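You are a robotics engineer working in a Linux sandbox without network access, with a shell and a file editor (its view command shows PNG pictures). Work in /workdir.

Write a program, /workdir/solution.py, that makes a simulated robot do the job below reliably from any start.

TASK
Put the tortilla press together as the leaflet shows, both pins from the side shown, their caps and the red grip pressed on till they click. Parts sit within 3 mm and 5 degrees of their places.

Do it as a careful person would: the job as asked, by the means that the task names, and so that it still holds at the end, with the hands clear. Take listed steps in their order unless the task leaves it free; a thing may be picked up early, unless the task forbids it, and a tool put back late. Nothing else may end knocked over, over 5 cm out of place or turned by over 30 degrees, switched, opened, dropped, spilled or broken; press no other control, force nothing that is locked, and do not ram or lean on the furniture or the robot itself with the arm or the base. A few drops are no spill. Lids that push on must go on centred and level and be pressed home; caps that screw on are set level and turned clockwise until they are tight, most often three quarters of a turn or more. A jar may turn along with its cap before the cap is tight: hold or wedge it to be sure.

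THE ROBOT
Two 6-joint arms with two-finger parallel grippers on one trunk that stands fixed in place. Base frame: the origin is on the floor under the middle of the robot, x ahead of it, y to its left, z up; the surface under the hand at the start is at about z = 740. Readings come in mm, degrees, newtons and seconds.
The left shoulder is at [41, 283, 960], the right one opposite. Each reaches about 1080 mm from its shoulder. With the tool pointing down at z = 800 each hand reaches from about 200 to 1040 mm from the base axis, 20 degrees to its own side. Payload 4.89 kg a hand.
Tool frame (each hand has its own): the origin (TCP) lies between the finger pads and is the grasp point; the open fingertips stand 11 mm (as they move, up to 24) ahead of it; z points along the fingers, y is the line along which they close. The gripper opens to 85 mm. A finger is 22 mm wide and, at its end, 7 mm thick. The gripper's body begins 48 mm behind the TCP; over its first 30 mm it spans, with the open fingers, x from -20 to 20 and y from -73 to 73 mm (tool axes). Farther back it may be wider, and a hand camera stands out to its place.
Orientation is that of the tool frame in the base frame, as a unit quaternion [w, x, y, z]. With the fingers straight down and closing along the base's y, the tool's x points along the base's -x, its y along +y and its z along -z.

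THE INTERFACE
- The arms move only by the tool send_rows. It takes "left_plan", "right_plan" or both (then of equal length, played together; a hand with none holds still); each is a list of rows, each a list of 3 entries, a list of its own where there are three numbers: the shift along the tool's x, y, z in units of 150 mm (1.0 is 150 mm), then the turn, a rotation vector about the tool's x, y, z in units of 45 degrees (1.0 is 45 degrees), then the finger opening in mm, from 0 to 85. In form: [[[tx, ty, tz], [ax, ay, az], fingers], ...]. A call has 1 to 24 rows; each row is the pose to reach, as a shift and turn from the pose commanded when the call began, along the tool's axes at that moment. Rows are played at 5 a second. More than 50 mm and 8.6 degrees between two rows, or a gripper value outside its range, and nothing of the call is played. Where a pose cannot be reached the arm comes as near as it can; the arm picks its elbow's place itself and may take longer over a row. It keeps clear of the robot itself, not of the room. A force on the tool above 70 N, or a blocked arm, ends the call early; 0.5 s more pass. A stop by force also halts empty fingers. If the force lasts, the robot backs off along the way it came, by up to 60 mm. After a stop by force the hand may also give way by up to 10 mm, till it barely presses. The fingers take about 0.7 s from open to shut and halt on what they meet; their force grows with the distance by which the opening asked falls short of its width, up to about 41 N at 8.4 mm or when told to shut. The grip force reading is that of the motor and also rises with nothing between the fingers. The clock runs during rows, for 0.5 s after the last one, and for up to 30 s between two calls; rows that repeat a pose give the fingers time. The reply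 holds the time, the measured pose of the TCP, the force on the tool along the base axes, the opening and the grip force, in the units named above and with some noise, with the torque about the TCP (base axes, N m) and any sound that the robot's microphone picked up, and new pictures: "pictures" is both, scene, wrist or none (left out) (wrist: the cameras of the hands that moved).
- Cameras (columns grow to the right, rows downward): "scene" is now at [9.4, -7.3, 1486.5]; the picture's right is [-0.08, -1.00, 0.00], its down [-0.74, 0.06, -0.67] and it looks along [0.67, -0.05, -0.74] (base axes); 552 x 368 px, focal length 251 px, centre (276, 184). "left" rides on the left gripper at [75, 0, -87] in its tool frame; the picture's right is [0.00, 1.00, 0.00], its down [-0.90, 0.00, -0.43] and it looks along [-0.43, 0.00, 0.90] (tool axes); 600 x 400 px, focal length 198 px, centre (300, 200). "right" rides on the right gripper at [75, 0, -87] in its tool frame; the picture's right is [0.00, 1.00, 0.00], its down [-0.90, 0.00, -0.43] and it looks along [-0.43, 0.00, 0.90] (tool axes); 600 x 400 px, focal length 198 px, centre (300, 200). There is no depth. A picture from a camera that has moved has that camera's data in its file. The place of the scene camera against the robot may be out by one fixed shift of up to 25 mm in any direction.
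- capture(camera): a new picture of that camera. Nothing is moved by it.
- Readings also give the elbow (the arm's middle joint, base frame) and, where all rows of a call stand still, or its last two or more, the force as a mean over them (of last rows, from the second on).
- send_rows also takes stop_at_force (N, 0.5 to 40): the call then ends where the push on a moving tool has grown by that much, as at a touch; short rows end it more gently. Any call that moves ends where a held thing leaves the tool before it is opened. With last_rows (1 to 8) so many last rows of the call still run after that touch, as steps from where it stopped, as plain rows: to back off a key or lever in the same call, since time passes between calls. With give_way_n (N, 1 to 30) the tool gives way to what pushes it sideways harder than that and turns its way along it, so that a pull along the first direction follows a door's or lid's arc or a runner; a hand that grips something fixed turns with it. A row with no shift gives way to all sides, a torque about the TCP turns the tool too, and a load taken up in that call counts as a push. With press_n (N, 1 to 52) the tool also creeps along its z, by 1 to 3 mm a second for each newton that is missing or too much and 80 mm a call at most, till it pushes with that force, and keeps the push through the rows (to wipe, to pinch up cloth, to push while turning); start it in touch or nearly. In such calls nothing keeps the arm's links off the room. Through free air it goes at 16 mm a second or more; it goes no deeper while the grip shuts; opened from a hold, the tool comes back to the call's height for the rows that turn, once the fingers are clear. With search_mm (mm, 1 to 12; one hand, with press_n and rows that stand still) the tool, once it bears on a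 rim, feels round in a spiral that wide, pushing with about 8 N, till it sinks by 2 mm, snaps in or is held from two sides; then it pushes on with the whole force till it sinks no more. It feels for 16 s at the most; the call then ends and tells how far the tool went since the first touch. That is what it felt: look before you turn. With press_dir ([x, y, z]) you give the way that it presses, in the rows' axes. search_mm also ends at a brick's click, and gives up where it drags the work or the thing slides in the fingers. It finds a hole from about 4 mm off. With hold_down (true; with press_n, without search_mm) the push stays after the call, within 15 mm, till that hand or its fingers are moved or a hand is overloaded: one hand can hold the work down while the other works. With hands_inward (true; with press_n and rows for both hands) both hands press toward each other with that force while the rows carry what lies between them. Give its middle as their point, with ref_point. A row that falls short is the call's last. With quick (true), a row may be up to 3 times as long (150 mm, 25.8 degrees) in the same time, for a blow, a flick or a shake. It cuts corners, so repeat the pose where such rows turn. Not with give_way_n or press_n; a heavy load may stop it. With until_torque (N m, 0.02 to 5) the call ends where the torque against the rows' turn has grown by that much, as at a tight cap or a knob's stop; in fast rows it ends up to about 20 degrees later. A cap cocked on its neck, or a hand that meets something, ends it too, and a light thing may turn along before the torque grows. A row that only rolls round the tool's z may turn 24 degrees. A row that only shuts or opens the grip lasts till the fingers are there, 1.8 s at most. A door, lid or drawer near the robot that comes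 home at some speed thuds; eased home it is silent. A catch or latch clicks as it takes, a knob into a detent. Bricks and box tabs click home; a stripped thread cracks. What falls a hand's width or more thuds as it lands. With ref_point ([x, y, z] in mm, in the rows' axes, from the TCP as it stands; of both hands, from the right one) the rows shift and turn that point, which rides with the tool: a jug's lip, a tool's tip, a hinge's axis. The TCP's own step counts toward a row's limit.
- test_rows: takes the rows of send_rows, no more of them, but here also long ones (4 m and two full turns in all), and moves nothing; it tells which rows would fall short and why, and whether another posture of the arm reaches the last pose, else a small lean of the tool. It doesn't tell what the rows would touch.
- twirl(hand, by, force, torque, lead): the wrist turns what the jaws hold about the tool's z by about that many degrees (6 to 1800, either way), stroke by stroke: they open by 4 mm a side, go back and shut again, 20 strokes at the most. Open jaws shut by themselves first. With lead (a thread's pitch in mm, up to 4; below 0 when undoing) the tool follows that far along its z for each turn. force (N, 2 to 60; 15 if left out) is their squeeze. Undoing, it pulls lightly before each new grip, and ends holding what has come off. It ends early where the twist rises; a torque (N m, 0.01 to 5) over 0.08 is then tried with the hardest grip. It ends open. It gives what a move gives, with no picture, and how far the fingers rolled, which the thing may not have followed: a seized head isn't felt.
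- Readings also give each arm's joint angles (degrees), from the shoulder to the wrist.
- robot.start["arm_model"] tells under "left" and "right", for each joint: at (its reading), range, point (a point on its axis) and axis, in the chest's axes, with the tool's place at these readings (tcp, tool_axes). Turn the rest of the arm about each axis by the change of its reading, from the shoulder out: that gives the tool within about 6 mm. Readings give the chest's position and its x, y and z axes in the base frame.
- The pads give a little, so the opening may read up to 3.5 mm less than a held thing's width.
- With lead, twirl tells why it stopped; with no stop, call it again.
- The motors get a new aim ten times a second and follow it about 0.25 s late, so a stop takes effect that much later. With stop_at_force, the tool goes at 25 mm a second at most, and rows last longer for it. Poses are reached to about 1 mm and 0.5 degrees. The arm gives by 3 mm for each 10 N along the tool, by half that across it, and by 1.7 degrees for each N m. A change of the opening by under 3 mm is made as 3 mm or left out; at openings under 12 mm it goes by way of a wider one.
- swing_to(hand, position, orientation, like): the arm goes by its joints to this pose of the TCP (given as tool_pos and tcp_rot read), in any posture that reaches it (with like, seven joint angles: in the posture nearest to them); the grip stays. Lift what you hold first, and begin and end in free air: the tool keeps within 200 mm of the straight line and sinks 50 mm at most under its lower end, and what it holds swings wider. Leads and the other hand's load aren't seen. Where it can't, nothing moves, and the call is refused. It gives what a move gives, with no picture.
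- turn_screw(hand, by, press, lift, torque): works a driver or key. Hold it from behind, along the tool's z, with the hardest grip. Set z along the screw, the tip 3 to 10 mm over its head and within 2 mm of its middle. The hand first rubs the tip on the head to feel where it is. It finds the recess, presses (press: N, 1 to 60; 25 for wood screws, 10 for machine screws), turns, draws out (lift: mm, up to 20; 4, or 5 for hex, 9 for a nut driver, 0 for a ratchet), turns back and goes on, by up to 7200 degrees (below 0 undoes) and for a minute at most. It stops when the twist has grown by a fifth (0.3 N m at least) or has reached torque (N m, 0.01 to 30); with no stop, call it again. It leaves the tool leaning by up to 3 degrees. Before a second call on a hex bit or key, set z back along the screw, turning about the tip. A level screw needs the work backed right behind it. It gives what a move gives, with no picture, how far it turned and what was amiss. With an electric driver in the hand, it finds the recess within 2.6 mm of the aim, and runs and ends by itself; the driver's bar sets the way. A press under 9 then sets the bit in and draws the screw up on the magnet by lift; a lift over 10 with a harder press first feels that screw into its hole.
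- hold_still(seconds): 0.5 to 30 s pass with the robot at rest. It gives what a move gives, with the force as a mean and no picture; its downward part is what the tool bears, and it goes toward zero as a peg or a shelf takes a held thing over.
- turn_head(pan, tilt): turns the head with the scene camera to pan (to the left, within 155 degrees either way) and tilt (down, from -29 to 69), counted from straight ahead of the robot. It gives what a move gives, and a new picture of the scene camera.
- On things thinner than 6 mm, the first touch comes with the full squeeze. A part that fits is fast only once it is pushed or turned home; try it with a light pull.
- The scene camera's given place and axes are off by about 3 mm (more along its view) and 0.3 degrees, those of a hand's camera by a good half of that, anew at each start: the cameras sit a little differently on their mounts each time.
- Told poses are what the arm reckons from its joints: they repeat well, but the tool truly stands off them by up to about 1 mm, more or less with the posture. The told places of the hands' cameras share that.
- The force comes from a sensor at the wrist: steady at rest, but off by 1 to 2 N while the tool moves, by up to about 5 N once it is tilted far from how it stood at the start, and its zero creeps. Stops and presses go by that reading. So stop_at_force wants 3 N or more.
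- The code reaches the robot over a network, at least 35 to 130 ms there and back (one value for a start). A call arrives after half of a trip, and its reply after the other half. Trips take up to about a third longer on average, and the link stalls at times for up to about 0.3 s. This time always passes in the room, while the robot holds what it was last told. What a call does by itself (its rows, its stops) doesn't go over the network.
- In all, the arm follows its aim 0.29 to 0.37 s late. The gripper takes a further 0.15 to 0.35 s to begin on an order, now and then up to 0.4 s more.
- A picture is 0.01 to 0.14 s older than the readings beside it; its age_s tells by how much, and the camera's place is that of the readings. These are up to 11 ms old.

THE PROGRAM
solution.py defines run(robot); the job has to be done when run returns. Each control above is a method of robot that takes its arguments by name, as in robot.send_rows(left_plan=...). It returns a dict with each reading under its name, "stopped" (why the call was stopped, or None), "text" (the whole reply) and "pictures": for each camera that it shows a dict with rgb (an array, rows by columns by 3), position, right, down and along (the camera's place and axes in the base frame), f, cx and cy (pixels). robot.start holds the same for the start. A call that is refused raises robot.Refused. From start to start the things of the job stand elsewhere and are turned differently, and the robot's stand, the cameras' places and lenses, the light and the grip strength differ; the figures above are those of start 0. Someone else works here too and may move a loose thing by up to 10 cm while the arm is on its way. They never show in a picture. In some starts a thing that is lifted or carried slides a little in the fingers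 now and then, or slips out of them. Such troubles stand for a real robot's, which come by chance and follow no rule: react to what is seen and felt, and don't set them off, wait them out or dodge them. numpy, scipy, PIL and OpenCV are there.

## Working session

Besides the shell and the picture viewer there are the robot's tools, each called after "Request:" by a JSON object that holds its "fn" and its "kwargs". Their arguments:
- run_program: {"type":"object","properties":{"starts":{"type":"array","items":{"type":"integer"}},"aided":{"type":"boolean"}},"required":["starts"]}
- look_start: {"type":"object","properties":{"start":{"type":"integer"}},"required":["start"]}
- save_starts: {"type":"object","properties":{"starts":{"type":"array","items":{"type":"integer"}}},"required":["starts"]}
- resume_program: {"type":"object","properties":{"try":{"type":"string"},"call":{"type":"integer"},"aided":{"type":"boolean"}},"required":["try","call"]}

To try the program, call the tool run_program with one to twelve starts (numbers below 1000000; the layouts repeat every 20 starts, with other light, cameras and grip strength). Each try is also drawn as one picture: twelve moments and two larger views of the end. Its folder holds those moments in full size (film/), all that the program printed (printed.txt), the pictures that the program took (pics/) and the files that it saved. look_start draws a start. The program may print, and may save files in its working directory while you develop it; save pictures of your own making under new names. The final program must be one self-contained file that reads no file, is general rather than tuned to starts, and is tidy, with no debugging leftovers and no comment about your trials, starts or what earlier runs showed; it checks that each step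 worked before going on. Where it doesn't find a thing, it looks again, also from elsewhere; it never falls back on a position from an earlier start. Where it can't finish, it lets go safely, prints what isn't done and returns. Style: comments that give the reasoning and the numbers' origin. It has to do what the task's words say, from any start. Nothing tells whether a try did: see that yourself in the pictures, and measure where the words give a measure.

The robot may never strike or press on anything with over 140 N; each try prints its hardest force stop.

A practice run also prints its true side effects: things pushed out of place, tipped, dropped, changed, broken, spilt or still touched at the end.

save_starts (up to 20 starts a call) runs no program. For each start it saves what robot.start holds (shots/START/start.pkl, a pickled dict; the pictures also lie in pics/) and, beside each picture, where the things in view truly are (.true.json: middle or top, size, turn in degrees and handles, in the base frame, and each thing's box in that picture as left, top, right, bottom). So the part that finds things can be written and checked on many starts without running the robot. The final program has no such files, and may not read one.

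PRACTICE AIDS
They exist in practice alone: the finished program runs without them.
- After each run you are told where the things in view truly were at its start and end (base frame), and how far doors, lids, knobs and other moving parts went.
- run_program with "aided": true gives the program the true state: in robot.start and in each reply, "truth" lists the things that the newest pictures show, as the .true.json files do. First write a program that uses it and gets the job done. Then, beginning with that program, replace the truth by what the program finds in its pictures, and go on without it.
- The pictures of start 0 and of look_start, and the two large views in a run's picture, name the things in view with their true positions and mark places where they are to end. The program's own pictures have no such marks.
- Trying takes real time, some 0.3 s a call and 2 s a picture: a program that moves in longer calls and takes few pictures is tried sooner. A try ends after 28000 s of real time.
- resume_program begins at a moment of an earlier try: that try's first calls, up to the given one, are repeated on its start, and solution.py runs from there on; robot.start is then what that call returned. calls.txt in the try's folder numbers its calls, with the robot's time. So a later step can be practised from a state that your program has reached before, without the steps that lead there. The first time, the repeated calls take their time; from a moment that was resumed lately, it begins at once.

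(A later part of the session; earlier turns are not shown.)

```bash
cd /workdir && ls && wc -l src/*.py && cat build.sh && cat src/e_job.py
```

```text
__pycache__
build.sh
dev
lib0.py
pics
runs
shots
solution.py
src
start0
tmp
   77 src/a_geo.py
   81 src/b_shapes.py
  202 src/c_vision.py
  138 src/d_hand.py
  660 src/e_job.py
 1158 total
#!/bin/bash
cd /workdir
cat src/*.py > solution.py
[ "$1" = final ] || cat dev/wrap.py >> solution.py
[ "$1" = drops ] && cat dev/drops.py >> solution.py
python -m py_compile solution.py && wc -l solution.py
# ------------------------------------------------------------------ the parts

class Part:
    """A kind of part.

    axis:   its length, in its frame; the six-sided parts lie along x.
    grasp:  the tool's pose on it; `side` tells the hand, and `widths` the least and most finger gap on it.
    rests:  how it may lie, over the table and but for a turn about the vertical.
    turns:  the turns about the vertical that a rough look can't tell apart.
    play:   how far it may shift and turn on its seat.
    """

    def __init__(self, name, shape, axis, side, grasp, widths, rests, turns=(0, 180), play=(2, 1, 0.6, 15, 1.5, 1.5)):
        self.name, self.shape, self.axis, self.side, self.grasp = name, shape, axis, side, grasp
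        self.widths, self.rests, self.turns, self.play = widths, rests, turns, play
        self.six_sided = axis is X
        self.middle = (shape.pieces[0].min(0) + shape.pieces[0].max(0)) / 2
        self.ends = axis * (shape.corners.min(0), shape.corners.max(0))


# With the TCP 18 mm over a part's axis the fingertips end 6 mm under it, clear of what it lies on.
# The pin is held well back on its head, so that the fingers don't meet the fork before it is home.
# The lever lies on its board (22 mm) and the pins on their rest (15 mm), or else on the table.
THE_BASE = Part("base", BASE, Y, None, None, (44, 44), [pose()])
THE_PLATE = Part("plate", PLATE, Y, "left", upright((0, 0, 31), 270), (12, 12), [pose(), pose(23 * Z)],
                 turns=(0,), play=(1, 1, 0.2, 0, 0, 1.5))
THE_LEVER = Part("lever", LEVER, Y, "right", upright((0, -87, 18), 90), (14, 16), [pose(22 * Z), pose(10 * Z, X)],
                 play=(1, 1, 0.2, 0.1, 0, 2))
THE_PIN = Part("pin", PIN, X, "right", upright((12, 0, 18), 180), (16, 18.5), [pose(15 * Z), pose(8 * Z, -5 * Y)])
THE_CAP = Part("cap", CAP, X, "left", upright((5, 0, 17.5), 0), (16, 18.5), [pose(8 * Z)], range(0, 360, 45))
THE_CAP_ON_END = Part("cap", CAP_ON_END, Z, "left", upright((0, -5, 26), 270), (16, 18.5), [pose()], (0, 20, 40))
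THE_GRIP = Part("grip", GRIP, X, "right", upright((5, 0, 18), 0), (23, 26.6), [pose(11.5 * Z)])

# In the leaflet's order: each part with its seat in the base's frame.
SEATS = {"plate": (THE_PLATE, pose(23 * Z)),
         "plate's pin": (THE_PIN, pose(LOW + 22 * X)),
         "plate's cap": (THE_CAP, pose(LOW - 31 * X, 180 * Z)),
         "lever": (THE_LEVER, pose(TALL)),
         "lever's pin": (THE_PIN, pose(TALL + 22 * X)),
         "lever's cap": (THE_CAP, pose(TALL - 31 * X, 180 * Z)),
         "grip": (THE_GRIP, pose(TALL - 200 * Y, -90 * Z))}

TABLE = 740         # the table's height, as the task tells it
CRUISE = 115        # the TCP over the table on the way: what it holds then clears the tall fork (68 mm)
SHAKE = (0.3, 0.3, 0.3, 0.05, 0.05, 0.05)       # the play of one hand's pictures against each other


def elbow_room(base, point):
    """How far a point lies outside the disc and the circles round the forks; those are widened by the pins,
    and the tall one's also by the spread of the fingers' links at its height."""
    local = carry(inv(base), point)[:2]
    return min(norm(local - middle[:2]) - radius for middle, radius in ((0 * Z, 83), (LOW, 45), (TALL, 65)))


def pusher(T, lean):
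    """The tool that pushes with its shut fingertips on the origin of T, along T's -x.

    It leans back, out of the other hand's way; its camera is then on top and looks along the push.
    """
    return T @ pose(turn=lean * Y) @ upright((0, 0, 0), 180) @ pose((-9.5, 0, -22.5))


# ------------------------------------------------------------------ the job

class Job:
    def __init__(self, robot):
        self.left, self.right = Hand(robot, "left"), Hand(robot, "right")
        self.left.other, self.right.other = self.right, self.left
        self.hands = {"left": self.left, "right": self.right}
        self.base = None        # the base's pose as last seen
        self.placed = False     # whether it stands where it can be worked on
        self.mounted = {}       # by name: where a part was last seen on the press, in the base's frame
        self.fast = set()       # the names of the parts that a click has fastened
        self.handled = None     # the name of the part that was last taken
        self.jammed = None      # the same, if that part would not go on
        self.clicks = 0         # the clicks that had been heard by then
        self.source = None      # where that part first lay
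        self.lost = set()       # the kinds of parts of which one has gone astray
        self.visited = []       # where parts were sought
        self.stray = None       # a place that the press has to make room at
        self.closeups = []      # the newest pictures of the press
        self.overview, self.emptied = [], []        # pictures of the table, and places in them that are bare by now
        self.tries = collections.Counter()

    # ---- getting about

    def travel(self, hand, goal, opening=None):
        """Go to a goal, over all that stands on the table unless the goal is close by."""
        hand.opening = hand.opening if opening is None else opening
        if norm((goal - hand.aim)[:2, 3]) < 20:
            hand.move(goal)
        else:
            height = max(TABLE + CRUISE, goal[2, 3])
            hand.move(raised(hand.aim, max(height - hand.aim[2, 3], 0)), raised(goal, height - goal[2, 3]), goal)

    def park(self, hand):
        self.travel(hand, upright((480, 340 * hand.outward, TABLE + 200)))

    def look_down(self, hand, point, camera_side=180):
        """A picture from 150 mm over a point, or from as near as the arm gets without a full stretch."""
        out = point[:2] - hand.shoulder
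        place = hand.shoulder + out * min(860 / norm(out), 1)
        self.travel(hand, upright((*place, TABLE + 150), camera_side), 85)
        return hand.look()

    def close_on(self, hand, part, tool, room):
        """Come down on a part with this much room beside each finger, and shut them on it."""
        self.travel(hand, tool @ pose(-30 * Z), part.widths[1] + 2 * room)
        # A touch up to 12 mm early may be the board that the part has come to lie on.
        if hand.move(tool, touch=5) and hand.T[2, 3] - tool[2, 3] > 12:
            raise Trouble(f"the fingers met something at the {part.name}")
        hand.grip(0)
        if not part.widths[0] - 2 < hand.gap < part.widths[1] + 2:
            raise Trouble(f"the fingers missed the {part.name}")

    def let_go(self, hand):
        hand.grip(min(hand.gap + 12, 85))
        hand.move(raised(hand.aim, 30), step=15)

    def recover(self):
        """Lay what is held back where it came from, open the fingers and lift the hands."""
        for hand, _ in itertools.product(self.hands.values(), range(2)):    # twice, in case of a stop
            with contextlib.suppress(Trouble):
                if hand.part:
                    tool = self.source @ inv(hand.held)
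                    with contextlib.suppress(Trouble):      # then it is set down where the hand is
                        self.travel(hand, raised(tool, 25))
                    hand.move(raised(hand.aim, tool[2, 3] - 12 - hand.aim[2, 3]), touch=4)
                if hand.opening == 0 and hand.gap > 5:
                    self.let_go(hand)
                self.park(hand)

    # ---- looking

    def calibrate(self, hand):
        """Calibrate a camera, with the pads in front of bare table."""
        results = []
        for x, y, side in ((380, 200, 180), (380, 330, 180), (420, 250, 180 + 90 * hand.outward)):
            self.travel(hand, upright((x, y * hand.outward, TABLE + 130), side), 85)
            results.append(hand.find_mount())
            if results[-1][0] > 0.7:
                break
        match, mount = max(results, key=lambda r: r[0])
        if match < 0.3:
            raise Trouble(f"the {hand.side} camera does not show its fingers")
        hand.mount, hand.calibrated = mount, True

    def survey(self):
        """Picture the whole table from above the leaflet's top (265 mm), each time from other places."""
        x, y = ((0, 0), (-20, 60), (10, -40))[self.tries["survey"] % 3]
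        self.tries["survey"] += 1
        self.overview, self.emptied = [], []
        for ahead in (470, 650, 830):
            for hand in self.hands.values():
                self.travel(hand, upright((ahead + x, (210 + y) * hand.outward, TABLE + 290)), 85)
            self.overview += [hand.look() for hand in self.hands.values()]

    def press(self, slack=1.5):
        """The base and what is on it, as bodies by name."""
        if self.base is None:
            return {}
        base = Body(BASE, self.base, (slack, slack, 0.6, 0.1, 0.1, slack / 2))
        return {"base": base} | {name: Body(SEATS[name][0].shape, self.base @ T, SEATS[name][0].play, base)
                                 for name, T in self.mounted.items()}

    def covers(self, points):
        """Whether the press stands over any of these points."""
        eye = points.mean(0) + 2000 * Z
        return any((body.shape.hit(carry(inv(body.T), eye), (points - eye) @ body.T[:3, :3]) < 1).any()
                   for body in self.press().values())

    def refine(self, part, guess, views, turns):
        """The best fit of a part near a guess, out of its ways of resting and these turns about its middle.

        One that went astray may also lie aslant on something else; it takes several views to tell that.
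        """
        def best(starts, play, reach):
            bodies = [Body(part.shape, T, play) for T in starts]
            for body in bodies:
                fit([body], [copy.copy(view) for view in views], reach, self.press().values())
                if self.covers(carry(raised(body.T, 5), [part.middle])):    # there it could not have been seen
                    body.found = body.match = 0
            return max(bodies, key=lambda b: b.found)

        middle, starts = carry(guess, part.middle), []
        for rest, turn in itertools.product(part.rests, turns):
            T = pose(TABLE * Z, (heading(guess) + turn) * Z) @ rest
            # Along the line of sight the outline stays where it is.
            ray, shift = middle - views[0].T[:3, 3], middle - carry(T, part.middle)
            starts.append(pose(shift - ray * shift[2] / ray[2]) @ T)
        resting = best(starts, (8, 8, 0.5, 0.1, 0.1, 15), 6)
        if part not in self.lost or len(views) == 1:
            return resting
        play = 10 * np.r_[1, 1, 1, 1 - part.axis * (part is not THE_PLATE)]     # a bar's roll doesn't show
        aslant = best([guess], play, 12)
        aslant = best([aslant.T @ pose(part.middle, turn * Z) @ pose(-part.middle) for turn in turns], play, 12)
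        return aslant if aslant.found > 1.15 * resting.found else resting

    def recognise(self, part, views, around, radius, visited=()):
        """The likeliest pose of a loose part, or None, with its merit (search score and match, up to 2).

        A place counts for less with each visit, so that something that looks alike can't hold the search up.
        """
        guesses, found = [], [(0, None)]
        lifts = (15, 30, 45) if part in self.lost and len(views) > 1 else ()
        for rest in part.rests + [raised(part.rests[0], lift) for lift in lifts]:
            guesses += views[0].search(part.shape, raised(rest, TABLE), around, radius, self.press().values())
        for score, T in sorted(guesses, key=lambda g: -g[0])[:6]:
            middle = carry(T, part.middle)
            gone = views[0] in self.overview and any(norm(middle - place) < 25 for place in self.emptied)
            if not gone and self.hands[part.side or "left"].arm(upright(middle))[1] < 1100:
                body = self.refine(part, T, views, part.turns)
                if score + body.match > 0.65 and body.match > 0.2:
                    visits = sum(norm(middle - place) < 40 for place in visited)
                    found.append(((score + body.match) / (1 + visits / 3), body.T))
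        return max(found, key=lambda f: f[0])

    def spot(self, part):
        """Roughly where a loose part lies, by the overview; one that went astray may also lie on the press."""
        found = [self.recognise(part, [view], view.T[:3, 3] + 130 * X, 330, self.visited) for view in self.overview]
        if part in self.lost and self.base is not None:
            found.append(self.recognise(part, self.closeups, self.base[:3, 3], 130, self.visited))
        _, T = max(found, key=lambda f: f[0])
        if T is None:
            raise Trouble(f"no {part.name} is in sight")
        return T

    def find(self, hand, part):
        """Exactly where a loose part lies: from two places above it, and then from just over its grasp."""
        around = carry(self.spot(part), part.middle)
        views = [self.look_down(hand, around + y * hand.outward * Y) for y in (60, -20)][::-1]
        _, T = self.recognise(part, views, around, 110)
        self.visited.append(around)
        if T is not None and part in self.lost:
            T = self.refine(part, T, views, range(0, 360, 12)).T
        for _ in range(3):
            if T is None:
                break
            self.travel(hand, self.tool_on(hand, T @ self.grasp_for(part, T)[0]) @ pose(-45 * Z), 60)
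            views.append(hand.look(SHAKE))
            body = self.refine(part, T, views, [turn for turn in part.turns if turn % 90 == 0])
            if part is THE_CAP:
                standing = self.refine(THE_CAP_ON_END, pose(T[:3, 3]), views, THE_CAP_ON_END.turns)
                if standing.match > body.match:
                    self.tip_over(hand, standing.T[:3, 3])
                    raise Trouble("the cap stood on its end")
            # If it was moved in the meantime, the older pictures still fit but the newest doesn't.
            still = Body(part.shape, body.T, (1, 1, 0.3, 0.1, 0.1, 1))
            fit([still], [copy.copy(views[-1])], 3, self.press().values())
            change, T = twist(inv(T) @ body.T), body.T
            if min(body.match, still.match) < 0.3:
                break
            if norm(change[:3]) < 8 and norm(change[3:]) < 20:
                return T
        raise Trouble(f"the {part.name} is not where it was")

    def tip_over(self, hand, place):
        """Set a standing cap down at a slant of 62 degrees; it falls onto its side from 47 on."""
        self.close_on(hand, THE_CAP_ON_END, pose(place) @ THE_CAP_ON_END.grasp, room=8)
        slanted = pose(place + 8.5 * Z, -62 * X) @ pose(-8.5 * Z) @ THE_CAP_ON_END.grasp
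        hand.move(raised(hand.aim, 50), raised(slanted, 50))
< truncated lines 286-393 >
...= wrap(-90 - heading(self.base)), []
        for x, y in itertools.product(range(475, 596, 15), range(-105, 106, 15)):
            shift = np.r_[(x, y) - self.base[:2, 3], 0]
            slide = min(room(pose(t * shift) @ self.base, body) + 20 * (1 - t) for t in np.linspace(0.15, 1, 10))
            spin = min(room(pose(shift) @ self.base @ pose(turn=t * turn * Z), body) for t in np.linspace(0, 1, 13))
            there = pose((x, y, TABLE), -90 * Z)
            work = room(there, np.vstack([body, lanes]))
            crowding = 0 if self.stray is None else max(60 - elbow_room(there, self.stray), 0)
            merit = min(slide, spin, work, 30) + min(work, 60) / 5 - np.hypot(x - 540, y) / 30 - 3 * crowding
            plans.append((merit, x, y))
        return np.array([*max(plans)[1:], TABLE])

    def drag(self, hand, shift, turn):
        """Slide the base and turn it, by the cheeks of a fork that has no pin yet, or else by the lever."""
        holds = [(THE_BASE, hole) for hole, pin in ((LOW, "plate's pin"), (TALL, "lever's pin"))
                 if pin not in self.mounted] or [(THE_LEVER, TALL + (0, -35, 18))]
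        ways = []
        for (part, point), side in itertools.product(holds, (90, 270)):
            path = [pose(t * shift) @ self.base @ pose(turn=t * turn * Z) @ upright(point, side)
                    for t in np.linspace(0, 1, 8)]
            wrist = np.abs(np.unwrap([hand.wrist(T) for T in path], period=360)).max()
            stretch = max(hand.arm(T)[1] for T in path)
            # Within the arm's means, the fork that leads is best: the base then trails behind it.
            lead = (path[0] - self.base)[:3, 3] @ shift / 30
            ways.append((100 * (max(wrist - 168, 0) + max(stretch - 880, 0)) + wrist - lead, part, path))
        _, part, path = min(ways, key=lambda w: w[0])
        self.close_on(hand, part, path[0], room=11)
        hand.move(*path[1:])
        self.let_go(hand)

    def place_base(self):
        """Slide the base (2 kg, nothing to lift it by) in front of the robot, with the tall fork away from it.

        There the right hand reaches the pins' side of both forks, and the left hand the caps' side. The
        fork creeps out of the pads by an eighth of the way, so it is taken anew after 55 mm or 30 degrees.
        """
        goal, facing = self.work_place(), heading(self.base)
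        hand = self.left if self.base[1, 3] > 0 else self.right
        self.park(hand.other)
        for _ in range(24):
            if self.mounted:
                self.inspect(hand)
            else:
                around, self.base = self.base[:3, 3], None
                merit, T = self.recognise(THE_BASE, [self.look_down(hand, around, heading(hand.aim))], around, 110)
                if merit < 0.8:
                    raise Trouble("the base is not where it was")
                self.base = flat(T, TABLE)
            shift = goal - self.base[:3, 3]
            facing = -90 if norm(shift) < 35 else facing
            turn = wrap(facing - heading(self.base))
            if norm(shift) < 20 and abs(turn) < 8:
                self.placed = True
                return
            shift, turn = shift * min(55 / norm(shift), 1), np.clip(turn, -30, 30)
            self.drag(hand, shift, turn)
            self.base = pose(shift) @ self.base
        raise Trouble("the base does not follow the hand")

    # ---- putting together

    def make_room(self, place, why):
        self.placed, self.stray = False, place
        raise Trouble(why)

    def grasp_for(self, part, T):
        """A grasp on a part, and room beside each finger, that keep the gripper off the press."""
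        for room, shift in itertools.product((8, 4), (0, 25, -25, 50, -50) if part is THE_LEVER else (0,)):
            grasp, gap = pose(shift * Y) @ part.grasp, part.widths[1] + 2 * room
            points = np.vstack([((p[:, None] + p) / 2).reshape(-1, 3) for p in pads(gap) + linkage(gap)])
            if not self.covers(carry(raised(T @ grasp, 4), points)):
                return grasp, room
        if T[2, 3] < TABLE + 20:
            self.make_room(carry(T, part.middle), f"the {part.name} lies too near the press")
        return part.grasp, 4

    def tool_on(self, hand, tool):
        """A tool pose kept short of the wrist's stop: the fingers turn the part the rest of the way."""
        wrist = hand.wrist(tool)
        return tool @ pose(turn=(wrist - np.clip(wrist, -171, 171)) * Z)

    def take(self, name):
        """Pick a part up, from its seat if it lies there amiss, or else from where it is found."""
        part = SEATS[name][0]
        hand = self.hands[part.side]
        self.park(hand.other)
        if name in self.mounted:
            T, grasp, room = self.base @ self.mounted.pop(name), part.grasp, 8
        else:
            self.tries[name] += 1
            if self.tries[name] > 1:
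                self.lost.add(part)
            T = self.find(hand, part)
            grasp, room = self.grasp_for(part, T)
            self.source = self.source if name == self.handled else T
        self.handled, self.jammed, self.clicks = name, None, hand.clicks
        tool = self.tool_on(hand, T @ grasp)
        try:
            self.close_on(hand, part, tool, room)
        except Trouble:
            if part in self.lost:
                self.shove(hand, tool, part.widths[1] + 2 * room)
            raise
        hand.part, hand.held = part, inv(grasp)
        self.emptied.append(carry(T, part.middle))
        # An end that has slid under the disc (radius 83, 18 mm up) is drawn out first, no farther than need be.
        low = [p * (1, 1, 0) for p in carry(T, part.shape.corners) - self.base[:3, 3] if p[2] < 18]
        if low and norm(inmost := min(low, key=norm)) < 83:
            hand.move(pose(inmost * (88 / norm(inmost) - 1)) @ hand.aim, step=5)
        # The lever's bar is 16 mm wide and 14 mm high: the gap tells if it has fallen onto its side.
        return self.hand_over(hand) if part is THE_LEVER and hand.gap < 15 else hand

    def shove(self, hand, tool, opening):
        """If a finger lands on something beside a part, spread the fingers: that one drags it 20 mm aside."""
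        self.let_go(hand)
        self.travel(hand, tool @ pose(-30 * Z), opening)
        if hand.move(tool, touch=5):
            pressing = raised(hand.aim, -2)     # some 6 N
            for _ in range(5):
                hand.opening += 8
                play({hand: [raised(pressing, fingertip(hand.opening) - fingertip(opening))] * 4})

    def hand_over(self, giver):
        """Give the lever a quarter roll: the other hand takes it by its other faces, 50 mm from the first."""
        taker, given = giver.other, inv(giver.held)
        grasp = pose((50 if given[1, 3] < -75 else -50) * Y) @ given
        meeting = pose((490, 0, TABLE + 200), 90 * Z)
        tool = meeting @ pose(turn=45 * taker.outward * Y) @ grasp
        self.travel(giver, meeting @ pose(turn=45 * giver.outward * Y) @ given)
        self.travel(taker, tool @ pose(-60 * Z), 36)
        taker.move(tool, touch=5)
        taker.grip(0)
        if taker.gap < 15:
            raise Trouble("the other hand missed the lever")
        taker.part, taker.held = THE_LEVER, inv(grasp)
        giver.grip(36)
        giver.move(giver.aim @ pose(-60 * Z))
        self.park(giver)
        return taker

    def lay_in(self, name):
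        """Lay the plate or the lever on the press, with its eye between its fork's cheeks."""
        hand, seat = self.take(name), SEATS[name][1]
        for _ in range(3):
            # 28 mm up, the eye is just over the cheeks.
            self.travel(hand, raised(self.base @ seat @ inv(hand.held), 28))
            tool = self.sight(hand, watched=False)["base"].T @ seat @ inv(hand.held)
            hand.move(raised(tool, 26))
            hand.move(raised(tool, -8), touch=4)
            if hand.T[2, 3] - tool[2, 3] < 12:      # on top of a cheek it would be 21
                return self.let_go(hand)
        raise Trouble(f"the {name}'s eye does not enter the fork")

    def touch_with(self, hand, T, lean):
        """Bring the shut fingertips up against the origin of T, along its -x."""
        self.travel(hand, pusher(T @ pose(15 * X), lean), 0)
        hand.move(pusher(T, lean), touch=4)

    def slide_on(self, name, guide, way, short):
        """Slide a pin, a cap or the grip along its axis to its seat on the part `guide`.

        It engages `way` mm before its seat, and is on if it gets to within `short` mm of it. The other
        hand watches from the side; under a cap it backs the pin's head as well.
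        """
        (part, seat), begun = SEATS[name], name in self.mounted
        target = self.base @ seat
        hand = self.take(name)

        def tool(*place, turn=0):
            return target @ pose(place, turn * Z) @ inv(hand.held)

        if begun:
            hand.move(tool(way + 5, 0, 0), step=8)
        # The pin is shown to the watching hand aslant and clear of the fork, so that any sag shows.
        place, turn = ((way + 30, 0, 10), 50) if part is THE_PIN else ((way + 16, 0, 0), 0)
        self.travel(hand, tool(*place, turn=turn))
        if part is THE_PIN:
            self.travel(hand.other, pusher(target @ pose(-72 * X, 180 * Z), 50), 0)
        elif part is THE_CAP:
            self.touch_with(hand.other, self.base @ SEATS[guide][1] @ pose(17 * X), 50)
        else:
            self.travel(hand.other, pusher(target @ pose((10, -75, 0), -90 * Z), 50), 0)
        watching = hand.other.aim
        # A part finds its way in from 2 mm off, but the grip from only 1 mm too low.
        for y, z in ((0, 0.3), (0, 1.8), (1.8, 0.3), (-1.8, 0.3), (0, -1.5)):
            guided = self.sight(hand, watched=True)[guide].T
            target = level(guided @ (inv(SEATS[guide][1]) if guide in SEATS else np.eye(4)) @ seat)
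            if part is THE_PIN:     # the pin's hand would meet the watching one with its camera
                hand.other.move(watching @ pose(-110 * Z))
            hand.move(tool(place[0], y, z), tool(way + 5, y, z), step=15)
            if hand.feel(tool(0, y, z)) < short:
                return self.let_go(hand)
            hand.move(tool(place[0], y, z), tool(*place, turn=turn), step=8)
            hand.other.move(watching)
        self.jammed = name
        raise Trouble(f"the {name} does not go on")

    def press_home(self, name, backing, lean):
        """Push a cap or the grip on till it clicks, against the other hand at `backing` (base's frame).

        The base alone would slide at 7 N. The arms give by 3 mm for each 10 N, so each step of 1.5 mm
        adds 5 N; a push fit takes 45 N at most.
        """
        part = SEATS[name][0]
        hand = self.hands[part.side]
        ways = {}
        for h, T in ((hand, self.mounted[name] @ pose(part.ends[1])), (hand.other, backing)):
            self.touch_with(h, self.base @ T, lean)
            ways[h] = -(self.base @ T)[:3, 0]
        starts, rest = {h: h.aim for h in ways}, {h: h.force for h in ways}
        for step in np.arange(1.5, 30, 1.5):
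            if hand.clicks > self.clicks or max((rest[h] - h.force) @ way for h, way in ways.items()) > 54:
                break
            play({h: [pose(step * way) @ starts[h]] * 2 for h, way in ways.items()})
        play({h: h.route([pose(-8 * way) @ starts[h]], 4) for h, way in ways.items()})
        if hand.clicks == self.clicks:
            raise Trouble(f"the {name} did not click")
        self.fast |= set(itertools.takewhile(lambda n: n != name, SEATS)) | {name}

    def centre(self, name):
        """The hinges have play, 2.5 degrees either way: shutting the fingers on a part sets it straight."""
        part, seat = SEATS[name]
        hand, grasp = self.hands[part.side], part.grasp
        if name == "plate" and "lever" in self.mounted:
            # The fingers stop on the lever, 2 mm short of the rib; that matters least far from the plate's eye.
            part, grasp = THE_LEVER, pose(45 * Y) @ grasp
        self.park(hand.other)
        self.close_on(hand, part, self.base @ seat @ grasp, room=14)
        self.let_go(hand)

    def next_step(self):
        """The first thing in the leaflet's order that the last inspection found wanting."""
        def crooked(name, limit=1.5):
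            # Half the task's 3 mm at first; then more, so that a bias of the pictures can't hold the job up.
            return self.off(name)[0] > limit + 0.5 * self.tries[self.centre, name]

        for leaf in ("plate", "lever"):
            pin, cap = f"{leaf}'s pin", f"{leaf}'s cap"
            if cap not in self.fast:
                # The pin's tip draws an eye into line from 2.2 mm off; otherwise the eye is laid anew.
                if pin not in self.mounted and (self.jammed == pin or (self.off(leaf) > (6, 2.2)).any()):
                    return self.lay_in, leaf
                if cap in self.mounted:
                    return self.press_home, cap, SEATS[pin][1] @ pose(17 * X), 50
                if self.off(pin)[0] > 10:
                    return self.slide_on, pin, "base", 55, 8
                return self.slide_on, cap, pin, 11, 3
            if self.handled == cap and crooked(leaf):
                return self.centre, leaf
        if "grip" not in self.mounted:
            return self.slide_on, "grip", "lever", 50, 25
        if "grip" not in self.fast:
            return self.press_home, "grip", pose((0, 115, 48), 90 * Z), 15
        if crooked("plate", 2.5):
            return self.centre, "plate"
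        return (self.centre, "grip") if crooked("grip") else None

    def work(self):
        """Carry on with the job from whatever state it is in."""
        for hand in self.hands.values():
            if not hand.calibrated:
                self.calibrate(hand)
        self.survey()
        if self.base is None or not (self.placed or self.mounted):
            self.find_base()
        if not self.placed:
            self.place_base()
            self.survey()
        while True:
            self.inspect(self.hands[SEATS[self.handled or "plate"][0].side])
            step = self.next_step()
            if step is None or self.tries[step[:2]] == 8:
                return
            self.tries[step[:2]] += 1
            if self.tries[step[:2]] == 6:
                self.make_room(self.base[:3, 3], f"the {step[1]} may lie under the press")
            step[0](*step[1:])


def run(robot):
    job = Job(robot)
    for _ in range(24):
        try:
            job.work()
            break
        except Trouble as trouble:
            print(f"Looking again: {trouble}.")
            job.recover()
    job.recover()
    # The grip hides the lever's end, and tells for it.
    undone = [name for name in SEATS if name not in job.fast or name != "lever" and job.off(name).max() > 3]
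    print("Not done: " + ", ".join(undone) + "." if undone else "The press is put together.")
```

```bash
cd /workdir && sed -n 280,400p src/e_job.py
```

```text
            for lagging in bodies.keys() & {"base", "plate", "plate's pin", "plate's cap"}:
                bodies[lagging].T = self.base @ pose(TALL, lag * Z) @ pose(-TALL) @ inv(self.base) @ bodies[lagging].T
            fit(list(bodies.values()), [copy.copy(view) for view in views], 14)
            fits.append(bodies)
            if all(body.match > 0.6 for body in bodies.values() if body.on):
                break
        bodies = max(fits, key=lambda f: sum(body.match for body in f.values()))
        base = bodies.pop("base")
        if base.match < 0.3:
            self.base = None
            raise Trouble("the base is not where it was")
        self.base = flat(base.T, TABLE)
        for name, body in bodies.items():
            # The base's bare disc passes for up to half of the plate's outline.
            if body.match > (0.6 if name == "plate" else 0.3):
                self.mounted[name] = flat(inv(base.T) @ body.T, SEATS[name][1][2, 3])
            elif name not in self.fast:
                del self.mounted[name]

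    def off(self, name):
        """By how much a part's ends are off their places: the most along the base's x, and along its y."""
        part, seat = SEATS[name]
        if name not in self.mounted:
            return np.full(2, np.inf)
        return np.abs(carry(self.mounted[name], part.ends) - carry(seat, part.ends)).max(0)[:2]

    def sight(self, hand, watched):
        """Measure how the part lies in the fingers, and the press beside it in the same pictures.

        The hand's own camera looks down on both; the other one, if it watches, adds the heights.
        """
        part = hand.part
        views = [hand.look()] + ([hand.other.look((1.5, 1.5, 1.5, 0.15, 0.15, 0.15))] if watched else [])
        bodies = self.press()
        # A six-sided part is taken across its corners; a smaller gap tells that it has rolled onto its flats.
        roll = pose(turn=30 * X * (part.six_sided and hand.gap < np.mean(part.widths)))
        # The pads leave it free to slide between them. Only a pin is held so far from its centre of mass
        # that it may also swing about the line that they close along.
        axes, swings = np.abs(hand.held[:3, :3].T), (0, -15, -30, 15) if part is THE_PIN else (0,)
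        play = np.r_[axes @ (4, 0.4, 4 if watched else 2), axes @ (8 if watched else 0.5, 1 + 9 * any(swings), 0.8)]
        tries = []
        for x, z, swing in [(0, 0, swing) for swing in swings] + [(0, 6, 0), (0, -6, 0), (-7, 0, 0), (7, 0, 0)]:
            slid = pose((x, 0, 18 + z), swing * Y) @ pose(-18 * Z)
            tries.append(Body(part.shape, hand.T @ slid @ hand.held @ roll, play))
            fit(tries[-1:], [copy.copy(view) for view in views], 8, bodies.values())
            if tries[-1].match > 0.7:
                break
        held = max(tries, key=lambda b: b.match + 0.1 * (b is tries[0]))
        fit([held, *bodies.values()], views, 5)
        if held.match < 0.3:
            raise Trouble(f"the {part.name} does not lie in the fingers as it should")
        if max(body.match for body in bodies.values()) < 0.3:
            raise Trouble("the base is not where it was")
        self.base = flat(bodies["base"].T, TABLE)
        hand.held = inv(hand.T) @ (level(held.T) if part.six_sided else held.T)
        return bodies

    # ---- the base

    def find_base(self):
        """Find the base in the overview; once the plate hides it, by the plate."""
        self.base = None
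        if "plate" in self.mounted:
            self.base = pose((*self.spot(THE_PLATE)[:2, 3], TABLE), -90 * Z)
        else:
            self.placed = False
            self.base = flat(self.spot(THE_BASE), TABLE)

    def clearance(self):
        """A function that tells how far points on the table lie from all things but the base."""
        xs, ys = np.arange(200, 1000, 4.), np.arange(-400, 400, 4.)
        shadow = Body(Shape("any", turned(Z, (0, 95), (23, 95)), box(-34, 34, -126, 128, 0, 70)), self.base)
        charts = [view.chart("any", xs, ys, TABLE, [shadow]) for view in self.overview]
        taken = np.fmin.reduce(charts)
        local = carry(inv(self.base), np.stack(np.meshgrid(xs, ys, [TABLE], indexing="ij"), -1)[:, :, 0])
        taken = np.where(np.isnan(taken), norm(local, axis=-1) > 200, taken > 0.6)
        distance = 4 * ndimage.distance_transform_edt(~ndimage.binary_opening(taken, np.ones((2, 2))))
        return lambda p: ndimage.map_coordinates(distance, [(p[..., 0] - xs[0]) / 4, (p[..., 1] - ys[0]) / 4], order=1)

    def work_place(self):
        """Where to put the base: the straight slide and the turn on the spot that keep it best clear of all."""
        clear = self.clearance()
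        # Circles (middle, radius) that cover the base with the fingers on a fork, and the hands' lanes to the low fork.
        body = np.array([[0, 0, 0, 83], [0, -95, 0, 36], [0, 97, 0, 36]])
        lanes = np.array([[x, -99, 0, 20] for x in (-100, -60, 60, 100, 125)])

        def room(T, circles):
            return (clear(carry(T, circles[:, :3])) - circles[:, 3]).min()

        turn, plans = wrap(-90 - heading(self.base)), []
        for x, y in itertools.product(range(475, 596, 15), range(-105, 106, 15)):
            shift = np.r_[(x, y) - self.base[:2, 3], 0]
            slide = min(room(pose(t * shift) @ self.base, body) + 20 * (1 - t) for t in np.linspace(0.15, 1, 10))
            spin = min(room(pose(shift) @ self.base @ pose(turn=t * turn * Z), body) for t in np.linspace(0, 1, 13))
            there = pose((x, y, TABLE), -90 * Z)
            work = room(there, np.vstack([body, lanes]))
            crowding = 0 if self.stray is None else max(60 - elbow_room(there, self.stray), 0)
            merit = min(slide, spin, work, 30) + min(work, 60) / 5 - np.hypot(x - 540, y) / 30 - 3 * crowding
            plans.append((merit, x, y))
        return np.array([*max(plans)[1:], TABLE])

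    def drag(self, hand, shift, turn):
        """Slide the base and turn it, by the cheeks of a fork that has no pin yet, or else by the lever."""
        holds = [(THE_BASE, hole) for hole, pin in ((LOW, "plate's pin"), (TALL, "lever's pin"))
                 if pin not in self.mounted] or [(THE_LEVER, TALL + (0, -35, 18))]
        ways = []
        for (part, point), side in itertools.product(holds, (90, 270)):
            path = [pose(t * shift) @ self.base @ pose(turn=t * turn * Z) @ upright(point, side)
                    for t in np.linspace(0, 1, 8)]
            wrist = np.abs(np.unwrap([hand.wrist(T) for T in path], period=360)).max()
            stretch = max(hand.arm(T)[1] for T in path)
            # Within the arm's means, the fork that leads is best: the base then trails behind it.
            lead = (path[0] - self.base)[:3, 3] @ shift / 30
            ways.append((100 * (max(wrist - 168, 0) + max(stretch - 880, 0)) + wrist - lead, part, path))
        _, part, path = min(ways, key=lambda w: w[0])
        self.close_on(hand, part, path[0], room=11)
        hand.move(*path[1:])
        self.let_go(hand)

    def place_base(self):
        """Slide the base (2 kg, nothing to lift it by) in front of the robot, with the tall fork away from it.
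```

```bash
cd /workdir && cat src/a_geo.py src/b_shapes.py src/d_hand.py
```

```text
"""Put the tortilla press together: plate, pin and cap at the low fork; lever, pin and cap at the tall one; grip.

Both hands' cameras picture the table, and the parts are found by fitting their outlines to those pictures.
The base is first slid to where one hand can work from each side of it. Each part is measured again while it
is in the fingers, is fed in by feel, and what clicks is pressed on against the other hand. After every step
the whole press is inspected, and the next step is the first one that the inspection finds wanting; so
what has slipped, been moved or not gone home is simply done again.
"""

import collections
import contextlib
import copy
import itertools

import cv2
import numpy as np
from scipy import ndimage
from scipy.spatial import ConvexHull
from scipy.spatial.transform import Rotation

X, Y, Z = np.eye(3)
inv, norm = np.linalg.inv, np.linalg.norm


# ------------------------------------------------------------------ poses
# A pose is a 4 x 4 matrix. Lengths are in mm, angles in degrees, forces in N.

def pose(shift=(0, 0, 0), turn=(0, 0, 0)):
    """The pose with this shift and this rotation vector."""
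    T = np.eye(4)
    T[:3, :3] = Rotation.from_rotvec(turn, degrees=True).as_matrix()
    T[:3, 3] = shift
    return T


def twist(T):
    """The shift and the rotation vector of a pose, as six numbers."""
    return np.r_[T[:3, 3], Rotation.from_matrix(T[:3, :3]).as_rotvec(degrees=True)]


def carry(T, points):
    """Points given in the frame T, in the frame that T is given in."""
    return np.asarray(points, float) @ T[:3, :3].T + T[:3, 3]


def raised(T, by):
    return pose(by * Z) @ T


def heading(T):
    """The compass direction of a frame's x axis."""
    return np.degrees(np.arctan2(T[1, 0], T[0, 0]))


def wrap(angle):
    return (angle + 180) % 360 - 180


def flat(T, z):
    """A frame set level at this height."""
    return pose((T[0, 3], T[1, 3], z), heading(T) * Z)


def level(T):
    """A frame rolled about its x axis till its y axis is level: round parts fit in any roll."""
    return T @ pose(turn=-np.degrees(np.arctan2(T[2, 1], T[2, 2])) * X)


def upright(position, camera_side=180):
    """A tool with its fingers down; its camera stands out in this compass direction."""
    return pose(position, camera_side * Z) @ pose(turn=180 * X)


def ramp(value, zero, one):
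    return np.clip((value - zero) / (one - zero), 0, 1)


# ------------------------------------------------------------------ shapes
# Sizes were measured on close pictures of the parts and with the fingers.

def box(x0, x1, y0, y1, z0, z1):
    return np.array(list(itertools.product((x0, x1), (y0, y1), (z0, z1))), float)


def turned(axis, *rings, at=(0, 0, 0), sides=24):
    """The corners of a round (or six-sided) piece, from its (place along the axis, radius)."""
    a = np.linspace(0, 2 * np.pi, sides, endpoint=False)[:, None]
    circle = np.cos(a) * np.roll(axis, 1) + np.sin(a) * np.roll(axis, 2)
    return np.vstack([place * axis + radius * circle for place, radius in rings]) + at


def lug(x0, x1, y, z):
    """One cheek of a fork: a post with a round top about the pin's hole."""
    return np.vstack([turned(X, (x0, 11), (x1, 11), at=(0, y, z)), box(x0, x1, y - 11, y + 11, 20, z)])


class Shape:
    """A thing of one colour, made of convex pieces that are given by their corners; the main one comes first."""

    def __init__(self, colour, *pieces):
        self.colour, self.pieces, self.corners = colour, pieces, np.vstack(pieces)
        self.faces = [np.unique(ConvexHull(p).equations.round(6), axis=0) for p in pieces]

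    def hit(self, eye, rays):
        """At which multiple of each ray from the eye it meets the shape (inf: nowhere)."""
        first = np.full(len(rays), np.inf)
        for faces in self.faces:
            slope = rays @ faces[:, :3].T + 1e-12
            t = -(faces[:, :3] @ eye + faces[:, 3]) / slope
            enter, leave = np.where(slope < 0, t, 0).max(1), np.where(slope > 0, t, np.inf).min(1)
            first = np.where(enter < leave, np.minimum(first, enter), first)
        return first


# The base's frame lies on the table under the disc's middle, with y toward the tall fork.
# The leaflet has both pins go in from its +x side.
LOW, TALL = np.array([0, -99, 33.]), np.array([0, 101, 57.])    # the forks' holes
BASE = Shape("black", turned(Z, (18, 83), (23, 83), sides=64), box(-22, 22, -114, 116, 18, 23),
             *[lug(x, x + 10, *hole[1:]) for x in (-22, 12) for hole in (LOW, TALL)],
             box(-12, 12, -113, -110, 20, 31), box(-12, 12, 111, 115, 20, 55), box(-12, 12, 89, 112, 20, 47))
# The plate's frame lies under its disc's middle, with the eye toward -y.
PLATE = Shape("grey", turned(Z, (0, 83), (3.5, 83), sides=64),
              np.array([[x, y, z] for x in (-6, 6) for y, z in
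                        ((-92, 3), (-92, 14), (-20, 27), (60, 27), (82, 10), (82, 3))]),
              turned(X, (-11, 10), (11, 10), at=(0, -99, 10)))
# The lever's frame lies in its eye, with the bar and the spigot toward -y. Its flanks mirror what is
# round it, so only the top of the bar (16 by 14 mm) and of the spigot (12 mm thick) show as grey.
LEVER = Shape("grey", box(-7.1, 7.1, -164.5, -7, 5, 7), turned(X, (-10.7, 9.8), (10.7, 9.8)),
              turned(Y, (-214, 4), (-213, 5), (-164.5, 5), at=(0, 0, 1)))
# Pin, cap and grip lie along x, with the head or the closed end toward +x. The pin's frame lies
# under its head, the others' in their middle.
PIN = Shape("brass", turned(X, (0, 9.24), (15, 9.24), (17, 7.5), sides=6), turned(X, (-55, 1.5), (-53, 2.9), (0, 2.9)))
CAP = Shape("black", turned(X, (-8.5, 9.24), (6.5, 9.24), (8.5, 7.3), sides=6))
CAP_ON_END = Shape("black", turned(Z, (1, 9.24), (16, 9.24), sides=6), turned(Z, (0, 7.3), (17, 7.3), sides=6))
GRIP = Shape("red", turned(X, (-35, 13.3), (32, 13.3), (35, 10), sides=6))


def fingertip(gap):
    """How far the fingertips stand ahead of the TCP: 11 mm open, 24 mm shut, on the links' arc."""
    return np.sqrt(57 ** 2 - (gap / 2 - 6) ** 2) - 33


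def pads(gap, near=11):
    tip = fingertip(gap)
    return [box(-11, near, s * gap / 2, s * (gap / 2 + 7.5), tip - 37, tip) for s in (-1, 1)]


def linkage(gap):
    """Generous bounds on the gripper behind its pads, with the camera: they hide what lies behind."""
    tip, g = fingertip(gap), gap / 2
    return [np.vstack([box(-11, 11, s * (g + 3), s * (g + 13), tip - 9, tip - 8),
                       box(-15, 15, s * (g + 1), s * (g + 24), tip - 50, tip - 35)]) for s in (-1, 1)] + [
        np.vstack([box(-20, 20, s * (g - 1), s * (g + 27), tip - 50, tip - 42),
                   box(-20, 20, s * 5, s * 73, -80, -60)]) for s in (-1, 1)] + [
        np.vstack([box(-21, 21, -40, 40, -50, -48), box(-40, 40, -45, 45, -250, -85)]),
        box(40, 100, -25, 25, -135, -100)]


# ------------------------------------------------------------------ moving

class Trouble(Exception):
    """A step did not go as it should; it may be tried again."""


class Hand:
    """One arm with its gripper and its camera."""

    def __init__(self, robot, side):
        self.robot, self.side, self.other = robot, side, None
        self.outward = 1 if side == "left" else -1
        self.shoulder = np.array([60, 420 * self.outward])      # the first joint's axis, from arm_model
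        self.read(robot.start)
        self.aim, self.opening = self.T, 85     # what was last asked of it
        self.part = self.held = None            # what it holds, and its pose in the tool's frame
        self.clicks = 0
        picture, camera = robot.start["pictures"][side], np.eye(4)
        axes = np.transpose([picture[k] for k in ("right", "down", "along")])
        camera[:3] = np.c_[Rotation.from_matrix(axes).as_matrix(), picture["position"]]
        self.mount, self.calibrated = inv(self.T) @ camera, False

    def read(self, reply):
        self.T = pose(reply[self.side + "_tool_pos"])
        self.T[:3, :3] = Rotation.from_quat(np.roll(reply[self.side + "_tcp_rot"], -1)).as_matrix()
        self.force, self.gap = np.array(reply[self.side + "_ft_force"]), reply[self.side + "_finger_gap"]

    def gripper(self):
        return Body(Shape("black", *pads(self.gap), *linkage(self.gap)), self.T)

    def picture(self):
        return self.robot.capture(camera=self.side)["pictures"][self.side]

    def look(self, play=None):
        return View(self.picture(), self.T @ self.mount, [self.gripper(), self.other.gripper()], play)

    def find_mount(self):
        """How the camera sits on its mount (some 2 mm off), from where the open pads show: (match, pose)."""
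        view = View(self.picture(), self.mount, [Body(Shape("any", *linkage(self.gap)), np.eye(4))],
                    play=(3, 3, 3, 0.15, 0.15, 0.15))
        # The pads' rounded corners show as if they ended at x = 8.5.
        body = Body(Shape("any", *pads(self.gap, near=8.5)), np.eye(4))
        fit([body], [view])
        return body.match, view.T

    def arm(self, T):
        """The arm's compass direction and its stretch for a tool pose (from arm_model: the wrist lies
        242 mm behind the TCP and 134 mm inward of the arm's plane)."""
        x, y = carry(T, -242 * Z)[:2] - self.shoulder
        stretch = np.hypot(x, y)
        return np.degrees(np.arctan2(y, x) + self.outward * np.arcsin(min(134 / stretch, 1))), stretch

    def wrist(self, T):
        """The last joint's turn from the middle of its range of 175 degrees either way."""
        return wrap(heading(T) - 180 - self.arm(T)[0])

    def route(self, goals, step):
        """Poses through the goals, close enough for rows; the wrist never turns through its stop."""
        poses = [self.aim]
        for goal in goals:
            start = poses[-1]
            spin = self.wrist(goal) - self.wrist(start) + self.arm(goal)[0] - self.arm(start)[0]
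            lean = twist(inv(pose(turn=spin * Z) @ start) @ goal)[3:]
            shift = goal[:3, 3] - start[:3, 3]
            count = int(max(norm(shift) / step, (abs(spin) + norm(lean)) / 8)) + 1
            for t in np.arange(1, count + 1) / count:
                poses.append(pose(turn=t * spin * Z) @ start @ pose(turn=t * lean))
                poses[-1][:3, 3] = start[:3, 3] + t * shift
        return poses[1:] + poses[-1:]

    def move(self, *goals, step=40, touch=None):
        """Go through the goals. With `touch` (N) go slowly, and tell if the force grew by that much."""
        stopped = play({self: self.route(goals, 8 if touch else step)}, touch)
        if not stopped:
            miss = twist(inv(self.aim) @ self.T)
            if norm(miss[:3]) > 6 or norm(miss[3:]) > 4:
                self.aim = self.T       # a pose that is out of reach does not become the commanded one
                raise Trouble(f"the {self.side} hand did not get where it should")
            # After a stop the commanded pose is known only roughly; each reading at rest narrows it down.
            self.aim = self.aim @ pose(0.4 * miss[:3], 0.4 * miss[3:])
        return stopped

    def feel(self, goal):
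        """Go straight to a goal in short steps, giving way sideways. Tells how far short of it that ends.

        A chamfer that guides a part in pushes back with up to 7 N, and at 7 N the base begins to slide.
        So the hand waits at that force, and gives up only if yielding sideways doesn't free the part.
        The arm itself gives by 0.15 mm for each newton sideways; the reading is good to 1.5 N.
        """
        shift = goal[:3, 3] - self.aim[:3, 3]
        way, rest, left, give, strained = shift / norm(shift), self.force, norm(shift), np.zeros(3), 0
        while True:
            against = (rest - self.force) @ way
            strained = strained + 1 if against > 4.5 else 0
            if strained > 4 or left == 0 and against <= 4.5:
                return (goal - self.T)[:3, 3] @ way
            aside = self.force - rest + against * way
            give += 0.25 * aside * (1 - 1.5 / max(norm(aside), 1.5))
            if against < 6.5:
                left = max(left - 2.5, 0)
            play({self: [pose(give - left * way) @ goal] * 4})

    def grip(self, opening):
        self.opening, self.part = opening, None
        play({self: [self.aim] * 4})


def play(paths, touch=None):
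    """Send the hands along their poses together. Tells whether a touch ended it."""
    length = max(map(len, paths.values()))
    paths = {hand: path + path[-1:] * (length - len(path)) for hand, path in paths.items()}
    first = next(iter(paths))
    for begin in range(0, length, 24):
        request = {"stop_at_force": touch} if touch else {}
        for hand, path in paths.items():
            twists = [twist(inv(hand.aim) @ T) for T in path[begin:begin + 24]]
            request[hand.side + "_plan"] = [[list(t[:3] / 150), list(t[3:] / 45), hand.opening] for t in twists]
        try:
            reply = first.robot.send_rows(**request)
        except first.robot.Refused as refusal:
            raise Trouble(f"a move was refused: {refusal}")
        for hand in (first, first.other):
            hand.read(reply)
            hand.clicks += any(line.startswith("heard") and ("snap" in line or "click" in line)
                               for line in reply["text"].splitlines())
        for hand, path in paths.items():
            hand.aim = hand.T if reply["stopped"] else path[:begin + 24][-1]
        for hand in (first, first.other):
            if hand.part and hand.gap < hand.part.widths[0] - 2:
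                name, hand.part = hand.part.name, None
                raise Trouble(f"the {name} slipped out of the fingers")
        if reply["stopped"]:
            if touch and "as much as was asked" in reply["stopped"]:
                return True
            raise Trouble(reply["stopped"])
    return False
```

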